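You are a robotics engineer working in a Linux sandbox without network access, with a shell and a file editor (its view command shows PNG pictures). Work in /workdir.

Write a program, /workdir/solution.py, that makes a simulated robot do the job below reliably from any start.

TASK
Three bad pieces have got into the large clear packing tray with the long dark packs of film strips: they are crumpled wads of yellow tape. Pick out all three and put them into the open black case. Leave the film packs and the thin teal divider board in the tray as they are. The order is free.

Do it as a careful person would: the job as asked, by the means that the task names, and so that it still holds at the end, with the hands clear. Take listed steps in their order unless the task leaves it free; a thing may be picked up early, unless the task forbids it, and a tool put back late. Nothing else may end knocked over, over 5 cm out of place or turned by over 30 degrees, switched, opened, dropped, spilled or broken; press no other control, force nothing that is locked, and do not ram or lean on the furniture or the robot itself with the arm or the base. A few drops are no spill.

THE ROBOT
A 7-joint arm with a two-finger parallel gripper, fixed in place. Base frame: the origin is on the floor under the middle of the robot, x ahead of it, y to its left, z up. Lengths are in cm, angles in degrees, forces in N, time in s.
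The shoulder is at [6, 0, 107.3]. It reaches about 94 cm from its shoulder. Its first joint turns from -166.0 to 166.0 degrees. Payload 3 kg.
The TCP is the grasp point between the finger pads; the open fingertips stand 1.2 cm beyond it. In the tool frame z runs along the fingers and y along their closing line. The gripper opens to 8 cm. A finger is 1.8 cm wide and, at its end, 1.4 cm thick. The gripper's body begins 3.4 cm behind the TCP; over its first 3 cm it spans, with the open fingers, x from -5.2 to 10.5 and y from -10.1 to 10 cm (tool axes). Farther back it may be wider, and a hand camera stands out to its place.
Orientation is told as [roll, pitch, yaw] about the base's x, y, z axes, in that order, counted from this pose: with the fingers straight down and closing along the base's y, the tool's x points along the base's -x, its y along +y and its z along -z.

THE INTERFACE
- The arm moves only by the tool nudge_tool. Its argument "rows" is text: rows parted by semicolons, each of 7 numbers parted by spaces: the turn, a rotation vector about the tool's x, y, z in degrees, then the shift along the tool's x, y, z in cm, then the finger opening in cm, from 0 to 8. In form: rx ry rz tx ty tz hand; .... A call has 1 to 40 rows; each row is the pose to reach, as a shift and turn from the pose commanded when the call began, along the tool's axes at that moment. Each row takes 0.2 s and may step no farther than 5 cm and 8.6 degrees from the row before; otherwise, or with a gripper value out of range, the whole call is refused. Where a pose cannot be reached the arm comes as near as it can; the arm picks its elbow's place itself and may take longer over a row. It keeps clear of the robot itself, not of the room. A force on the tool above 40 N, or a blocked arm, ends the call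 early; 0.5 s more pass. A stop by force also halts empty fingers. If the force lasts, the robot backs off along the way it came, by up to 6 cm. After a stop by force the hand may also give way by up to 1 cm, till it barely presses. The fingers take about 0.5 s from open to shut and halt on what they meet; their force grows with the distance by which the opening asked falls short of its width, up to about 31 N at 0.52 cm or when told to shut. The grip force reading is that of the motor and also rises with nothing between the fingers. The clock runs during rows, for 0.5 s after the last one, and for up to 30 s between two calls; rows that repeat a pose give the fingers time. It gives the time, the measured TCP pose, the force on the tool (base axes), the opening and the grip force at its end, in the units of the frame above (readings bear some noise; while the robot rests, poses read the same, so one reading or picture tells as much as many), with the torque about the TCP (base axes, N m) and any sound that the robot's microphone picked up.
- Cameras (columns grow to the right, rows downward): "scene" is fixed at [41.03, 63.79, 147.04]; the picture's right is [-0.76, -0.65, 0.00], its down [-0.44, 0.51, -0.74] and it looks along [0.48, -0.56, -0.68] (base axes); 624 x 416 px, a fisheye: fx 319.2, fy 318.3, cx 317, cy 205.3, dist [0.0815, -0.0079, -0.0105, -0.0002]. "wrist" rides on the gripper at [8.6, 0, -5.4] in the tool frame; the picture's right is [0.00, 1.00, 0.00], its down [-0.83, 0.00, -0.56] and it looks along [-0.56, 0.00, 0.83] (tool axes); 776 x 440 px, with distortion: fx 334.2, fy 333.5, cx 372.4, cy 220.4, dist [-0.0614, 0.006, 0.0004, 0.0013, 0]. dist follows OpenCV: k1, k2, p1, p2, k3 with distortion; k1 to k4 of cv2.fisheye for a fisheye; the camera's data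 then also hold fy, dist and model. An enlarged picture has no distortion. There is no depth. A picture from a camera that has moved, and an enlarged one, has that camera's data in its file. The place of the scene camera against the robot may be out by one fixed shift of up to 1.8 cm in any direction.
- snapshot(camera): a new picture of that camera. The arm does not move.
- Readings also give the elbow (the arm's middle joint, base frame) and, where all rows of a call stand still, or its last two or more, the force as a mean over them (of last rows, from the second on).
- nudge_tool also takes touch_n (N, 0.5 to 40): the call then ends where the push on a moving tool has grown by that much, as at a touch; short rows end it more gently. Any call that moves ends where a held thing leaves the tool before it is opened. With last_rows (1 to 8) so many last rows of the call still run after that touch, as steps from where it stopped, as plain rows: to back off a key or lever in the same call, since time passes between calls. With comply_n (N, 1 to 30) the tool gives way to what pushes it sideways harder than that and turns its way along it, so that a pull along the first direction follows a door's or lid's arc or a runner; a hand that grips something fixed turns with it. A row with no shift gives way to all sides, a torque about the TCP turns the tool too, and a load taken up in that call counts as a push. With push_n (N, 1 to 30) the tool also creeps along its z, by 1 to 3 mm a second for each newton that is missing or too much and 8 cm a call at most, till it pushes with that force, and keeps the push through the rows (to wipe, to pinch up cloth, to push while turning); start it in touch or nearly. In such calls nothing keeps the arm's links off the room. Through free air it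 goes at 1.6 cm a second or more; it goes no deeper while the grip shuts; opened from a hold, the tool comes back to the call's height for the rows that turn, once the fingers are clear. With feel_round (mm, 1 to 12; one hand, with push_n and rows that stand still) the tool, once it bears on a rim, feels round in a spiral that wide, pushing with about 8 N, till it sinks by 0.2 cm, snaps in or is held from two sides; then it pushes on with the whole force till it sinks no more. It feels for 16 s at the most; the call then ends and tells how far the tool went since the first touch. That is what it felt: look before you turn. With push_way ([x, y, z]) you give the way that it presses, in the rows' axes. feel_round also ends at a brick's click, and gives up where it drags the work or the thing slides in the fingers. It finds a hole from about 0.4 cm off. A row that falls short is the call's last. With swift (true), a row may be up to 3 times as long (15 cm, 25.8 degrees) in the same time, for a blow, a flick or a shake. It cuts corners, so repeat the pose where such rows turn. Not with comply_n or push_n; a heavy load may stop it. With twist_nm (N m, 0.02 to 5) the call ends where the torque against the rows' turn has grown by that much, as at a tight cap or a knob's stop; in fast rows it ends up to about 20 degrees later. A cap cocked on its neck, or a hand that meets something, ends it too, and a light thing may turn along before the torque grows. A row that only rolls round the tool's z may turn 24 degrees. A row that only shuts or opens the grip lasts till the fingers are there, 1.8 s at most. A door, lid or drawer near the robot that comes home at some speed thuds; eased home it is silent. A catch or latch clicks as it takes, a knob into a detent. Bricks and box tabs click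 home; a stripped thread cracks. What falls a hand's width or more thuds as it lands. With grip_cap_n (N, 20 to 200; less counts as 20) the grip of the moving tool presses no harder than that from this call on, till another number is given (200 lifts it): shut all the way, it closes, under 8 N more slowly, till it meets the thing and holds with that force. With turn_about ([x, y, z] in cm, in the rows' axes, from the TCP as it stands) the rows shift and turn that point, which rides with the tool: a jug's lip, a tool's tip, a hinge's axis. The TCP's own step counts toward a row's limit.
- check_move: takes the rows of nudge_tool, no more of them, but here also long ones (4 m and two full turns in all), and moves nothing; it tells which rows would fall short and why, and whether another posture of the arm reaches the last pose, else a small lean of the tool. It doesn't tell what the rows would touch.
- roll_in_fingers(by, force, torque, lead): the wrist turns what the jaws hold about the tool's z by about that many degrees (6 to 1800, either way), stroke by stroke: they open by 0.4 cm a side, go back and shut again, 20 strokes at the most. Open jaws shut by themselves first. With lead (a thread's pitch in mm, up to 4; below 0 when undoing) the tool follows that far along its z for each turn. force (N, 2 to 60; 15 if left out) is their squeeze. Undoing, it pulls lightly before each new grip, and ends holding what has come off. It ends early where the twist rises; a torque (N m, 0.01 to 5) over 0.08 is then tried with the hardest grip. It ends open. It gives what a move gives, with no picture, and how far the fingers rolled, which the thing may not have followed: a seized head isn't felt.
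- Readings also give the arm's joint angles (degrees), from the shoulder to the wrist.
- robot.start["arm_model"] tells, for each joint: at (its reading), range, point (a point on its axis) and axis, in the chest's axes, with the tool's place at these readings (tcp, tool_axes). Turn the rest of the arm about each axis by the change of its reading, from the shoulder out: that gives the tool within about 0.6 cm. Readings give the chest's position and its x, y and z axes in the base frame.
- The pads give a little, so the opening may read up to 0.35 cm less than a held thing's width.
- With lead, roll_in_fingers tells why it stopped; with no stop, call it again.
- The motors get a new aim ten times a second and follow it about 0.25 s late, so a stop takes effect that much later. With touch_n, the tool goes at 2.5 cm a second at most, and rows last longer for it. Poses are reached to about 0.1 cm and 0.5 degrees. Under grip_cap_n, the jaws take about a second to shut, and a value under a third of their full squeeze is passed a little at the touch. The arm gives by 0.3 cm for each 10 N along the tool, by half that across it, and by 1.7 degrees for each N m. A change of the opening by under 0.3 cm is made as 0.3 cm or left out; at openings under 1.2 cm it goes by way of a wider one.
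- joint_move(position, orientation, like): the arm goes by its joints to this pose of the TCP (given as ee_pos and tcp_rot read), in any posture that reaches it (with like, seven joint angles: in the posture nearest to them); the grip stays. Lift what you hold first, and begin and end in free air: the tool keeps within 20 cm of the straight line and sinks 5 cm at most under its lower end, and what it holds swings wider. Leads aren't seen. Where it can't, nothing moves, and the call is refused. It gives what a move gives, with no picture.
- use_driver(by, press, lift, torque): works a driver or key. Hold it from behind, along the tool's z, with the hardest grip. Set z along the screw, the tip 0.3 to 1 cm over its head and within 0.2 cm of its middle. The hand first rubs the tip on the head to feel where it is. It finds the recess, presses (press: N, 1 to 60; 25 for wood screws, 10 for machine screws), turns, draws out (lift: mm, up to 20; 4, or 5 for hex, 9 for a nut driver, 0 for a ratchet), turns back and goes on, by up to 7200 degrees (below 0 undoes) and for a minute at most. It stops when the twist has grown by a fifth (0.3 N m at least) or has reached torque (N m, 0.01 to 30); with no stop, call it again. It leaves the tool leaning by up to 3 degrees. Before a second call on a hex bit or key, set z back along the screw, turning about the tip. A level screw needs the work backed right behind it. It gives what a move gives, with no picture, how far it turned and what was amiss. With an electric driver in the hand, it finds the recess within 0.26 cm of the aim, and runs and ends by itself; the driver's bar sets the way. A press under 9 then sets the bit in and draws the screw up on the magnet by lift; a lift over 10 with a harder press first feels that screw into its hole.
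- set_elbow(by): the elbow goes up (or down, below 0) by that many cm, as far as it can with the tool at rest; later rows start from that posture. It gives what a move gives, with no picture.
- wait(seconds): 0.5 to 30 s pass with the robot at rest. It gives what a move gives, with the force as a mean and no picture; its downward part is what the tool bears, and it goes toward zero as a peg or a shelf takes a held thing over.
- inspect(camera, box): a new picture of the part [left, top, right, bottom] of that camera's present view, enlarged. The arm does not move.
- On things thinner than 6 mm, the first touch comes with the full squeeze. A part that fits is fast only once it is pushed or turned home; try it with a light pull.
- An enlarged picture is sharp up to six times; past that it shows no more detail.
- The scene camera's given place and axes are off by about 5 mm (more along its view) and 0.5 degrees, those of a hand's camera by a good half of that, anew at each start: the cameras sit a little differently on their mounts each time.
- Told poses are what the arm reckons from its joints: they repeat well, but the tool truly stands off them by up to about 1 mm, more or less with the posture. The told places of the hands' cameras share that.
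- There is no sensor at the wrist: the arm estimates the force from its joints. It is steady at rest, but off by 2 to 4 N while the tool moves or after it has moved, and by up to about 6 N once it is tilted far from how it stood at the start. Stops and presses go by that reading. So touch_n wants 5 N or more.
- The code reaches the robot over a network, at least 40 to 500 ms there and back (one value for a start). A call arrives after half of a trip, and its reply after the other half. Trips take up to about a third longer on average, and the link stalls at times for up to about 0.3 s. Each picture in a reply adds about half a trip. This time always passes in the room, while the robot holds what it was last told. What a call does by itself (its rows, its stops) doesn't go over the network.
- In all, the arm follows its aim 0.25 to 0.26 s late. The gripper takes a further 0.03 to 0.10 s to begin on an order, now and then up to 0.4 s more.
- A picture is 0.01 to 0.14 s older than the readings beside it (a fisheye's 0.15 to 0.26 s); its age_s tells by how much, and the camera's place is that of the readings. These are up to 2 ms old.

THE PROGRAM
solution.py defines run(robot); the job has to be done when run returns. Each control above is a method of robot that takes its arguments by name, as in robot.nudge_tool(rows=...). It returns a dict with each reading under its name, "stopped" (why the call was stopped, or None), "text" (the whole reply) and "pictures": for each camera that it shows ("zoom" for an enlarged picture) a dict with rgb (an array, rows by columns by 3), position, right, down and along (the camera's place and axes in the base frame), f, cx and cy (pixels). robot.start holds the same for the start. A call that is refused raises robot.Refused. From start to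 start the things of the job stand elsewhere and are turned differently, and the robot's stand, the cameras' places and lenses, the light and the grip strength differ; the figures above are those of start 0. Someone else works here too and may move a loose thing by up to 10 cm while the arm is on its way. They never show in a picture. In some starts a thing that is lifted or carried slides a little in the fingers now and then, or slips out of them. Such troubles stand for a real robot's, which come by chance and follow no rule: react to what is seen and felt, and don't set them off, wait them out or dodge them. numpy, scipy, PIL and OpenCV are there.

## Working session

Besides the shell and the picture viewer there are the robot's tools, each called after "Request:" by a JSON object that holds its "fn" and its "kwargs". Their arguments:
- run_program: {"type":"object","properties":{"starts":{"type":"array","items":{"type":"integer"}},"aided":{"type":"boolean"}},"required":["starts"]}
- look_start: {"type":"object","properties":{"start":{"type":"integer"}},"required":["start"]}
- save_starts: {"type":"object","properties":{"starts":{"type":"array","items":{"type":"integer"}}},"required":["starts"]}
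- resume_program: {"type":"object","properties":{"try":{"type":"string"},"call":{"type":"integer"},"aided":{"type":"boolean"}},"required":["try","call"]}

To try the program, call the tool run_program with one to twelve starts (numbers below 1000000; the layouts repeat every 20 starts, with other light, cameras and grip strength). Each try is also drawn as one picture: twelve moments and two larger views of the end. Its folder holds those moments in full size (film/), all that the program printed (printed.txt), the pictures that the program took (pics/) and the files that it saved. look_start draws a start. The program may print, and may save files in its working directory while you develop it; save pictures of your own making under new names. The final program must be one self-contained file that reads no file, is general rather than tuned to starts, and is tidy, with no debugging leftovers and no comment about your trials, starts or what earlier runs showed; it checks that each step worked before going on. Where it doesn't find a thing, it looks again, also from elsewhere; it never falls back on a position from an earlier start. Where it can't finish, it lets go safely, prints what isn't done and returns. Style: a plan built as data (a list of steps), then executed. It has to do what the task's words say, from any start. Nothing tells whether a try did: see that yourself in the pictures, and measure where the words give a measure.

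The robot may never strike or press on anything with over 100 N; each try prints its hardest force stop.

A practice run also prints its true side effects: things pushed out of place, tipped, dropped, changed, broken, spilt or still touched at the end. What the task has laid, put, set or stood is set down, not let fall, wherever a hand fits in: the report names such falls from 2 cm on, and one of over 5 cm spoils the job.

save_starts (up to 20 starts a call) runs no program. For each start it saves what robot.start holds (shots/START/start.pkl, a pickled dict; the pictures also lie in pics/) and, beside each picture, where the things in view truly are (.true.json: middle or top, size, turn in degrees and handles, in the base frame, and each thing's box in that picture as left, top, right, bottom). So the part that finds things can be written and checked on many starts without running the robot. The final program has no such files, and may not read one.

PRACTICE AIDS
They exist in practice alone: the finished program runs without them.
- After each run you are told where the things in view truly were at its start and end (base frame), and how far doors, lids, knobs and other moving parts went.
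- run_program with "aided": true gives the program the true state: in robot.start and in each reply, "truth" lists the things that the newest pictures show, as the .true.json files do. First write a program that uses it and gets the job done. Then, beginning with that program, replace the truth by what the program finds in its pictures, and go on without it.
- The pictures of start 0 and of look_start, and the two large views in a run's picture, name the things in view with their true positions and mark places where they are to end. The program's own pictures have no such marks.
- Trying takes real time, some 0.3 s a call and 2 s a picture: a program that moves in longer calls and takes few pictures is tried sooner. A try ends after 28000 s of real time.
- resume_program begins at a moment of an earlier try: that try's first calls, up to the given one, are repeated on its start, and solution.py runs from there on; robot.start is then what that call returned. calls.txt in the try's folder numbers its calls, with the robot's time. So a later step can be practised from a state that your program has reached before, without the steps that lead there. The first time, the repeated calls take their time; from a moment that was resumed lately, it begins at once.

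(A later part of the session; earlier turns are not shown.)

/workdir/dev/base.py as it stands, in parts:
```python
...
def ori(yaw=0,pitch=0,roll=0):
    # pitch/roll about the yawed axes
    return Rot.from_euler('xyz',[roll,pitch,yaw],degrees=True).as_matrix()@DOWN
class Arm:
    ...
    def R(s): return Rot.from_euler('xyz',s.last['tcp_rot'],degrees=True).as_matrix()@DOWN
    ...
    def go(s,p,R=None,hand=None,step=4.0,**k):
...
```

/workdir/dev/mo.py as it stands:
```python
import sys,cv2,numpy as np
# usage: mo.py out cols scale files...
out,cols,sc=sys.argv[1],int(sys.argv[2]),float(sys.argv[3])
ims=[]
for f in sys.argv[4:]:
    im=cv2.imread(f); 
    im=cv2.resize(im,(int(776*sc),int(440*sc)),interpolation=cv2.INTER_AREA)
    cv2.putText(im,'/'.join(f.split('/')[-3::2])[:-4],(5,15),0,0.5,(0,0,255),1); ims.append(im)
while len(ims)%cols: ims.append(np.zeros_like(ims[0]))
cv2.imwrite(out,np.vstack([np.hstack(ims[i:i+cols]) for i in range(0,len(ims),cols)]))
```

```bash
cd /workdir; grep -v '^\[{' runs/005_start5/printed.txt | cut -c1-330; python3 dev/mo.py dev/a.png 3 0.7 $(ls runs/005_start5/pics/*wrist.png | tail -n 9)
```

```text
go [58.  32.6 95. ] -> [58.0, 32.63, 95.0] [-0.3, -0.2, -59.4] F [-1.4, -0.8, 0.6] w 5.41 0.1 stop None t 2.2 []
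go [58.  32.6 80. ] -> [58.07, 32.7, 80.03] [0.4, 0.3, -58.8] F [-0.2, -0.6, 0.6] w 5.41 0.1 stop None t 3.8 []
go [58.  32.6 75. ] -> [57.98, 32.58, 76.13] [0.1, -0.2, -58.8] F [-0.4, 0.7, 1.5] w 5.41 0.1 stop stopped in row 12: the force on the tool changed by as much as was asked; the commanded pose now lies on the row's line, as far along as the tool got t 7.3 []
[-0.1, 0.9, 0.5]
go [58.  32.6 76.5] -> [57.99, 32.57, 76.5] [-0.3, 0.4, -58.8] F [-0.3, 1.0, 0.6] w 5.41 0.1 stop None t 9.5 []
go [58.  32.6 76.5] -> [57.97, 32.56, 76.48] [0.2, -0.2, -59.3] F [-0.6, 1.1, -0.8] w 4.21 0.0 stop None t 10.8 []
go [58.  32.6 76.5] -> [58.04, 32.61, 76.48] [0.1, -0.2, -58.9] F [0.2, 0.7, -1.3] w 3.59 0.1 stop None t 12.2 []
go [58.  32.6 76.5] -> [58.02, 32.62, 76.54] [-0.2, 0.2, -58.9] F [0.2, 0.8, -1.2] w 3.41 19.1 stop None t 13.7 []
go [58.  32.6 76.5] -> [58.02, 32.62, 76.54] [-0.2, 0.2, -58.9] F [0.2, 0.8, -1.1] w 3.41 19.2 stop None t 14.6 []
go [58.  32.6 76.5] -> [57.94, 32.56, 76.48] [0.3, -0.4, -58.9] F [-0.8, 0.4, 0.8] w 3.41 18.8 stop None t 15.5 []
go [58.  32.6 76.5] -> [58.01, 32.61, 76.49] [-0.2, 0.2, -59.4] F [0.0, 0.5, 1.3] w 3.41 18.7 stop None t 16.5 []
go [58.  32.6 88. ] -> [57.94, 32.62, 87.95] [-0.2, 0.2, -58.9] F [0.6, 0.2, -0.7] w 3.41 19.1 stop None t 18.1 []
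go [70 20 90] -> [70.05, 20.04, 90.12] [0.6, -0.3, -45.3] F [-1.4, 0.6, 1.3] w 3.41 18.8 stop None t 20.2 []
go [80.6 11.3 86. ] -> [80.63, 11.27, 86.05] [-0.2, -0.2, -44.5] F [-0.7, 1.1, 1.3] w 3.41 18.6 stop None t 22.1 []
go [80.6 11.3 81. ] -> [80.57, 11.36, 81.07] [0.1, 0.2, -45.1] F [1.1, 0.6, 2.1] w 3.41 18.8 stop None t 23.6 []
go [80.6 11.3 77. ] -> [80.69, 11.29, 78.67] [0.0, 0.2, -45.0] F [0.0, 0.7, 3.1] w 3.41 18.4 stop stopped in row 9: the force on the tool changed by as much as was asked; the commanded pose now lies on the row's line, as far along as the tool got t 26.1 []
go [80.69 11.29 78.87] -> [80.59, 11.29, 78.91] [-0.2, -0.2, -45.0] F [0.5, 0.8, 0.6] w 5.51 0.0 stop None t 27.9 []
go [78 13 92] -> [78.0, 12.96, 92.02] [0.1, 0.1, -45.1] F [0.3, -0.4, 1.6] w 5.51 0.1 stop None t 30.0 []
```

View /workdir/dev/a.png

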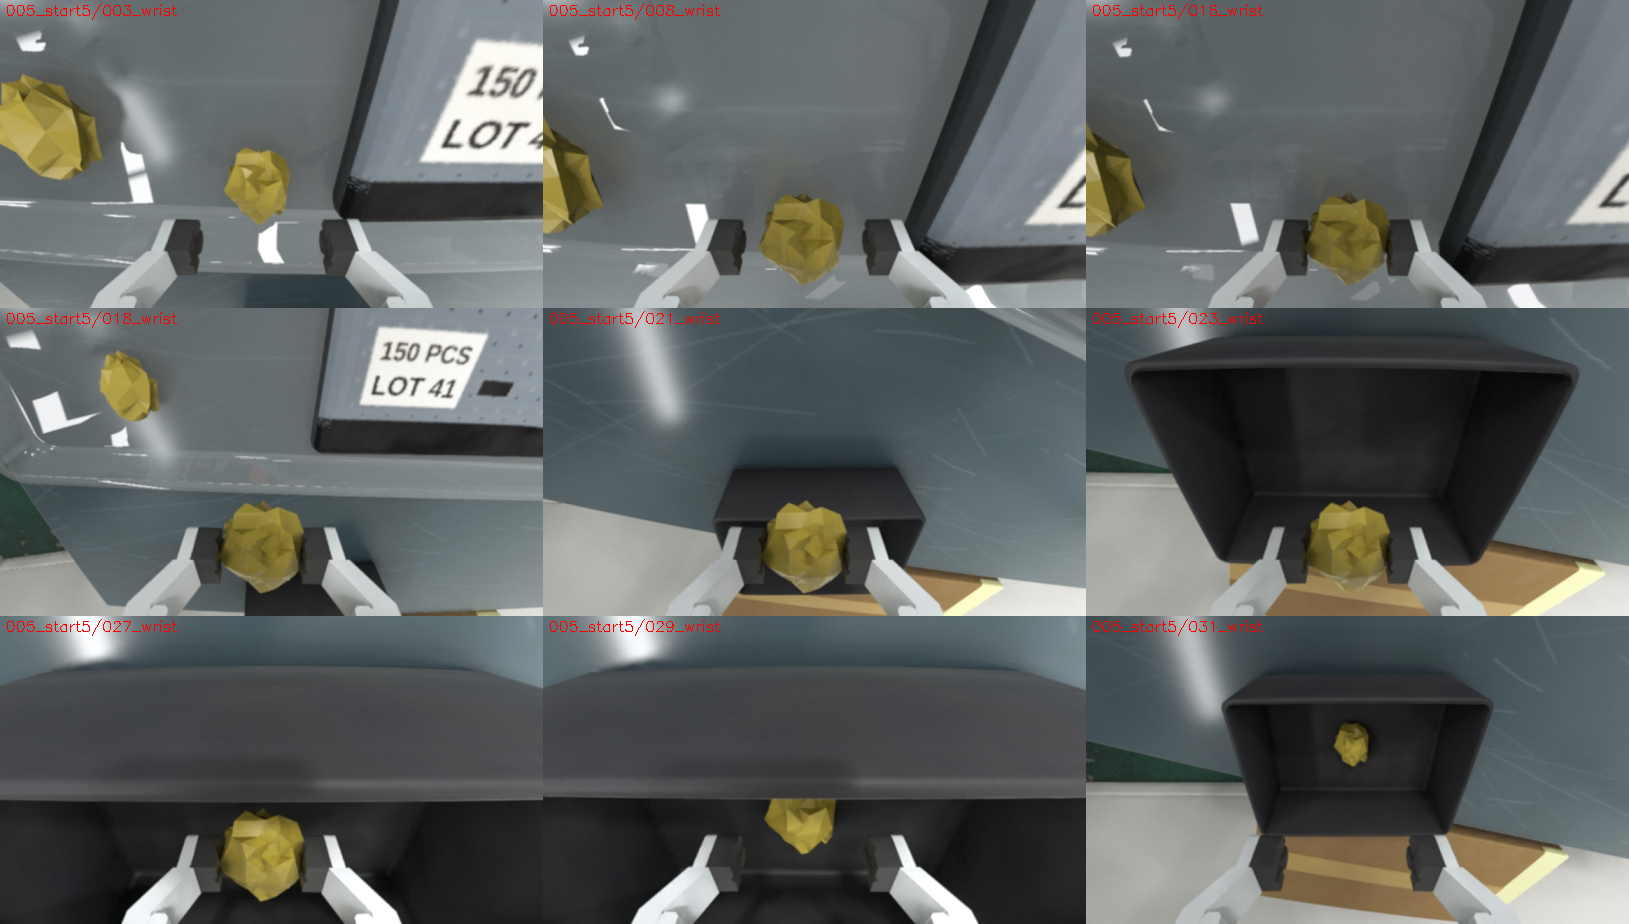

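```bash
cd /workdir; cat dev/base.py > solution.py; cat >> solution.py <<'E'
def run(robot):
    a=Arm(robot)
    c=[t for t in robot.start['truth'] if t['name'].startswith('stor')][0]
    C=np.array(c['centre'][:2]); u=np.array([.7071,.7071]); v=np.array([.7071,-.7071])
    a.go([60,20,100],ori(60),hand=3.5)
    a.go([70,15,92],ori(135))
    # yaw 135: camera toward +v ; tool y = -u ; roll>0 makes fingers point toward +tool y
    for roll,al,ac in [(-14,3.4,0),(-14,3.4,2.5),(-14,3.4,-1.5),(-14,3.4,-3),(14,-3.4,0),(14,-3.4,-3),(14,-3.4,3),(14,-2.8,0),(14,-2.2,0),(14,-1.6,0),(-14,2.8,0),(-14,2.2,0),(-14,1.6,0),(-20,4.5,1.5)]:
        p=C+al*u+ac*v; R=ori(135,0,roll)
        print('----',roll,al,ac,np.round(R[:,2],2))
        a.go([*p,86],R)
        a.go([*p,82.3],R)
        l=a.go([*p,75.5],R,touch_n=5,step=0.25)
        print([t['centre'] for t in l['truth'] if t['name'].startswith('stor')], l['joint angles'])
        a.go([*a.p[:2],86],R)
E
```

```text
(no output)
```

Request:
{"fn": "run_program", "kwargs": {"starts": [5], "aided": true}}

```text
start 5: the program ran to its end; ended at 129 s after 58 calls; force stops 0; side effects: none; picture: runs/006_start5/film.png
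truly, at the start (base frame, cm): wad of used tape middle [47.4, 30.4, 76.2], turned -45.0 degrees; storage case middle [80.6, 11.3, 78.3], turned 45.0 degrees; wad of used tape middle [40.4, 47.3, 76.3], turned -45.0 degrees; wad of used tape middle [58.0, 32.6, 76.1], turned -45.0 degrees
truly, at the end (base frame, cm): wad of used tape middle [47.4, 30.4, 76.2], turned -45.0 degrees; storage case middle [79.8, 10.6, 78.3], turned 46.0 degrees; wad of used tape middle [40.4, 47.3, 76.3], turned -45.0 degrees; wad of used tape middle [58.0, 32.6, 76.1], turned -45.0 degrees; thick film pack middle [79.0, 50.7, 76.2]
 force on the tool changed by as much as was asked; the commanded pose now lies on the row's line, as far along as the tool got t 100.5 []
[[80.6, 11.3, 78.3]] [-2.0, 61.3, 14.6, 73.3, -5.9, 35.8, -126.5]
go [82.54 13.28 86.  ] -> [82.49, 13.29, 85.98] [-14.0, 0.2, 134.9] F [-0.3, 1.2, 0.6] w 3.51 0.0 stop None t 101.9 []
---- -14 2.2 0 [ 0.17  0.17 -0.97]
go [82.16 12.86 86.  ] -> [82.17, 12.82, 86.07] [-14.1, 0.2, 134.9] F [-0.1, -0.5, 1.1] w 3.51 0.1 stop None t 102.8 []
go [82.16 12.86 82.3 ] -> [82.14, 12.91, 82.24] [-13.8, -0.1, 134.9] F [-0.1, 1.4, -0.2] w 3.51 0.1 stop None t 103.9 []
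go [82.16 12.86 75.5 ] -> [82.23, 12.87, 77.04] [-13.8, -0.1, 134.9] F [0.5, 1.3, 0.5] w 3.51 0.1 stop stopped in row 24: the force on the tool changed by as much as was asked; the commanded pose now lies on the row's line, as far along as the tool got t 109.4 []
[[80.3, 11.0, 78.3]] [-2.8, 60.6, 15.2, 74.7, -7.1, 35.3, -126.0]
go [82.23 12.87 86.  ] -> [82.06, 12.86, 85.94] [-14.2, 0.1, 134.9] F [0.1, 0.9, 0.3] w 3.51 0.0 stop None t 110.7 []
---- -14 1.6 0 [ 0.17  0.17 -0.97]
go [81.73 12.43 86.  ] -> [81.79, 12.48, 86.05] [-14.3, 0.1, 134.9] F [0.3, 1.8, -0.3] w 3.51 0.0 stop None t 111.6 []
go [81.73 12.43 82.3 ] -> [81.79, 12.36, 82.28] [-13.8, -0.1, 135.5] F [-0.4, 0.0, 0.5] w 3.51 0.0 stop None t 112.7 []
go [81.73 12.43 75.5 ] -> [81.75, 12.41, 77.03] [-13.8, -0.1, 134.9] F [-0.7, 1.3, 2.3] w 3.51 0.0 stop stopped in row 24: the force on the tool changed by as much as was asked; the commanded pose now lies on the row's line, as far along as the tool got t 118.3 []
[[79.8, 10.5, 78.3]] [-4.0, 59.7, 16.0, 76.7, -8.0, 34.4, -125.7]
go [81.75 12.41 86.  ] -> [81.67, 12.42, 86.02] [-14.0, 0.2, 134.9] F [-0.1, 1.6, -0.5] w 3.51 0.1 stop None t 119.6 []
---- -20 4.5 1.5 [ 0.24  0.24 -0.94]
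go [84.84 13.42 86.  ] -> [84.85, 13.34, 85.99] [-20.0, -0.2, 134.9] F [-0.2, 0.1, -0.7] w 3.51 0.0 stop None t 120.8 []
go [84.84 13.42 82.3 ] -> [84.84, 13.49, 82.34] [-20.1, -0.1, 135.4] F [-0.1, 0.9, -0.5] w 3.51 0.0 stop None t 121.9 []
go [84.84 13.42 75.5 ] -> [84.88, 13.4, 77.19] [-20.2, -0.1, 134.9] F [0.4, -0.4, 0.3] w 3.51 0.1 stop stopped in row 24: the force on the tool changed by as much as was asked; the commanded pose now lies on the row's line, as far along as the tool got t 127.3 []
[[79.8, 10.6, 78.3]] [-5.4, 65.3, 19.5, 69.1, -7.0, 32.3, -128.7]
go [84.88 13.4  86.  ] -> [84.85, 13.51, 86.03] [-20.0, 0.5, 134.9] F [0.1, 2.0, 1.2] w 3.51 0.2 stop None t 128.9 []
```

```bash
cd /workdir; grep -E '^----|75.5 ?\]|^\[\[' runs/006_start5/printed.txt | cut -c1-125 | paste - - - | sed 's/ w 3.*\t/ /; s/go \[[^]]*\] ->//'; python3 dev/mo.py dev/a.png 2 1 $(ls runs/006_start5/film/* | sed -n '3p;7p'); ls runs/006_start5/film
```

```text
---- -14 3.4 0 [ 0.17  0.17 -0.97]	 [82.99, 13.8, 77.18] [-14.0, 0.1, 135.2] F [-0.1, 0.4, 1.2] [[80.6, 11.4, 78.3]] [5.3, 61.0, 5.4, 71.5, 6.1, 36.6, -132.3]
---- -14 3.4 2.5 [ 0.17  0.17 -0.97]	 [84.76, 11.87, 77.15] [-14.0, 0.1, 135.1] F [-0.2, 0.0, 0.7] [[80.7, 11.4, 78.3]] [3.0, 64.7, 6.7, 64.7, 4.4, 40.1, -132.9]
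---- -14 3.4 -1.5 [ 0.17  0.17 -0.97]	 [82.0, 14.81, 78.07] [-14.0, -0.4, 135.2] F [1.1, 0.0, 1.7] [[80.7, 11.4, 78.3]] [3.7, 58.6, 8.4, 75.2, 2.9, 35.7, -129.9]
---- -14 3.4 -3 [ 0.17  0.17 -0.97]	 [80.89, 15.84, 78.13] [-14.1, 0.0, 135.3] F [-0.4, 0.8, -0.7] [[80.7, 11.4, 78.3]] [3.7, 56.7, 9.3, 79.0, 1.1, 33.4, -128.1]
---- 14 -3.4 0 [-0.17 -0.17 -0.97]	 [78.25, 8.87, 77.17] [14.0, -0.2, 134.9] F [0.0, 0.6, 1.6] [[80.7, 11.4, 78.3]] [8.0, 63.4, 1.4, 61.2, -10.1, 67.3, -121.2]
---- 14 -3.4 -3 [-0.17 -0.17 -0.97]	 [76.1, 11.01, 78.11] [13.8, -0.1, 134.9] F [-1.3, 0.4, 3.8] [[80.7, 11.4, 78.3]] [8.8, 57.7, 2.8, 70.3, -11.2, 64.0, -118.4]
---- 14 -3.4 3 [-0.17 -0.17 -0.97]	 [80.38, 6.69, 77.18] [14.2, -0.1, 134.9] F [-1.6, 1.3, 2.4] [[80.7, 11.4, 78.3]] [5.9, 69.7, 2.7, 49.4, -11.6, 72.6, -123.2]
---- 14 -2.8 0 [-0.17 -0.17 -0.97]	 [78.64, 9.33, 77.04] [14.0, 0.1, 135.2] F [-0.1, 0.5, 1.1] [[80.7, 11.4, 78.3]] [7.0, 64.8, 3.8, 58.9, -12.7, 68.3, -120.3]
---- 14 -2.2 0 [-0.17 -0.17 -0.97]	 [79.1, 9.78, 76.88] [14.0, 0.0, 135.2] F [-1.8, -0.3, 3.5] [[80.7, 11.4, 78.3]] [7.0, 66.8, 4.5, 55.4, -13.1, 69.9, -120.1]
---- 14 -1.6 0 [-0.17 -0.17 -0.97]	 [79.4, 10.17, 76.9] [13.9, -0.2, 135.1] F [-0.4, 0.2, 1.4] [[81.1, 11.7, 78.3]] [7.0, 68.2, 5.2, 52.7, -13.4, 71.3, -120.0]
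---- -14 2.8 0 [ 0.17  0.17 -0.97]	 [82.54, 13.28, 76.99] [-14.0, -0.2, 135.0] F [0.1, 1.7, 1.3] [[80.6, 11.3, 78.3]] [-2.0, 61.3, 14.6, 73.3, -5.9, 35.8, -126.5]
---- -14 2.2 0 [ 0.17  0.17 -0.97]	 [82.23, 12.87, 77.04] [-13.8, -0.1, 134.9] F [0.5, 1.3, 0.5] [[80.3, 11.0, 78.3]] [-2.8, 60.6, 15.2, 74.7, -7.1, 35.3, -126.0]
---- -14 1.6 0 [ 0.17  0.17 -0.97]	 [81.75, 12.41, 77.03] [-13.8, -0.1, 134.9] F [-0.7, 1.3, 2.3] [[79.8, 10.5, 78.3]] [-4.0, 59.7, 16.0, 76.7, -8.0, 34.4, -125.7]
---- -20 4.5 1.5 [ 0.24  0.24 -0.94]	 [84.88, 13.4, 77.19] [-20.2, -0.1, 134.9] F [0.4, -0.4, 0.3] [[79.8, 10.6, 78.3]] [-5.4, 65.3, 19.5, 69.1, -7.0, 32.3, -128.7]
00_0s.png
01_7s.png
02_22s.png
03_30s.png
04_47s.png
05_55s.png
06_73s.png
07_82s.png
08_101s.png
09_109s.png
10_127s.png
11_129s.png
```

View /workdir/runs/006_start5/film.png

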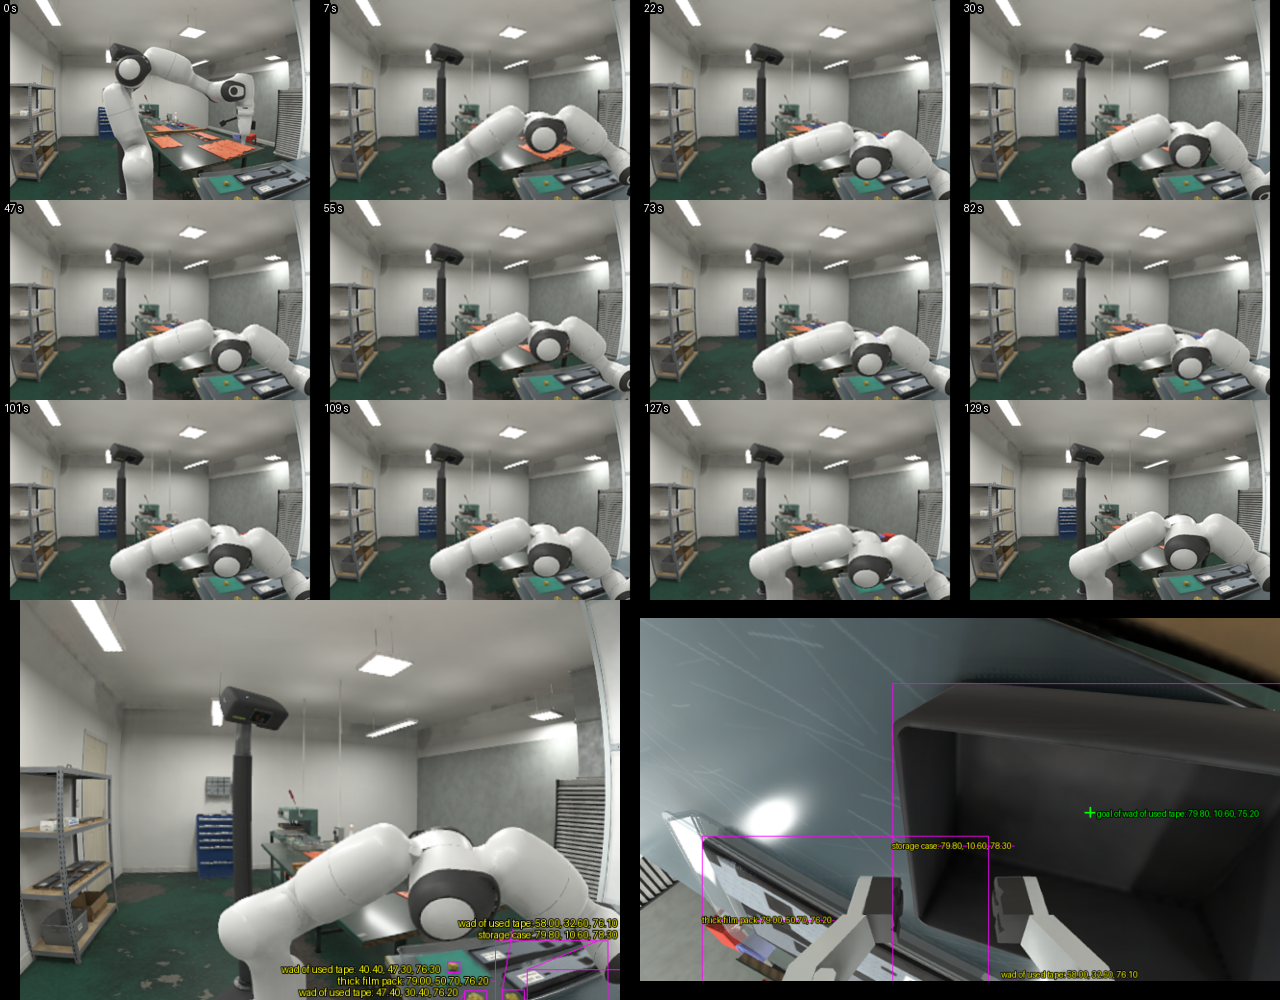

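```bash
cd /workdir; cat dev/base.py > solution.py; cat >> solution.py <<'E'
import json
def run(robot):
    a=Arm(robot); M=np.array([8.6,0,-5.4]); log=[]
    def snap(tag):
        l=robot.snapshot(camera='wrist'); log.append((tag,l['truth'])); return l['truth']
    def over(c,yaw,pitch):
        R=ori(yaw,pitch); a.go(np.array(c)-R@M,R)
    def pol(az,r,z): return [6+r*np.cos(np.radians(az)),r*np.sin(np.radians(az)),z]
    over(pol(40,46,122),40,18); T=snap('sA')
    over(pol(15,46,122),15,18); T2=snap('sB')
    C=np.array([t for t in T2 if t['name'].startswith('stor')][0]['centre'][:2])
    W=[np.array(t['centre']) for t in T if t['name'].startswith('wad')]
    for w,y in zip(W,(30,-50,100)):
        over(w+[0,0,22],y,22); snap('wo')
    a.go([60,20,100],ori(100))
    u=np.array([.7071,.7071]); v=np.array([.7071,-.7071])
    over([*(C+5*u),105],135,28); snap('c1')
    over([*(C-5*u),105],135,28); snap('c2')
    a.go([*(C+3.2*u+3*v),87],ori(135,0,-14),hand=3.8); snap('h1')
    a.go([*(C-3.2*u+3*v),87],ori(135,0,14)); snap('h2')
    a.go([*(C-6*u-3*v),90],ori(45,0,0))
    a.go([*(C+3.2*u-3*v),87],ori(-45,0,14)); snap('h3')
    print(robot.check_move(rows='0 0 0 0 0 -5 8'))
    json.dump(log,open('log.json','w'))
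E
```

```text
(no output)
```

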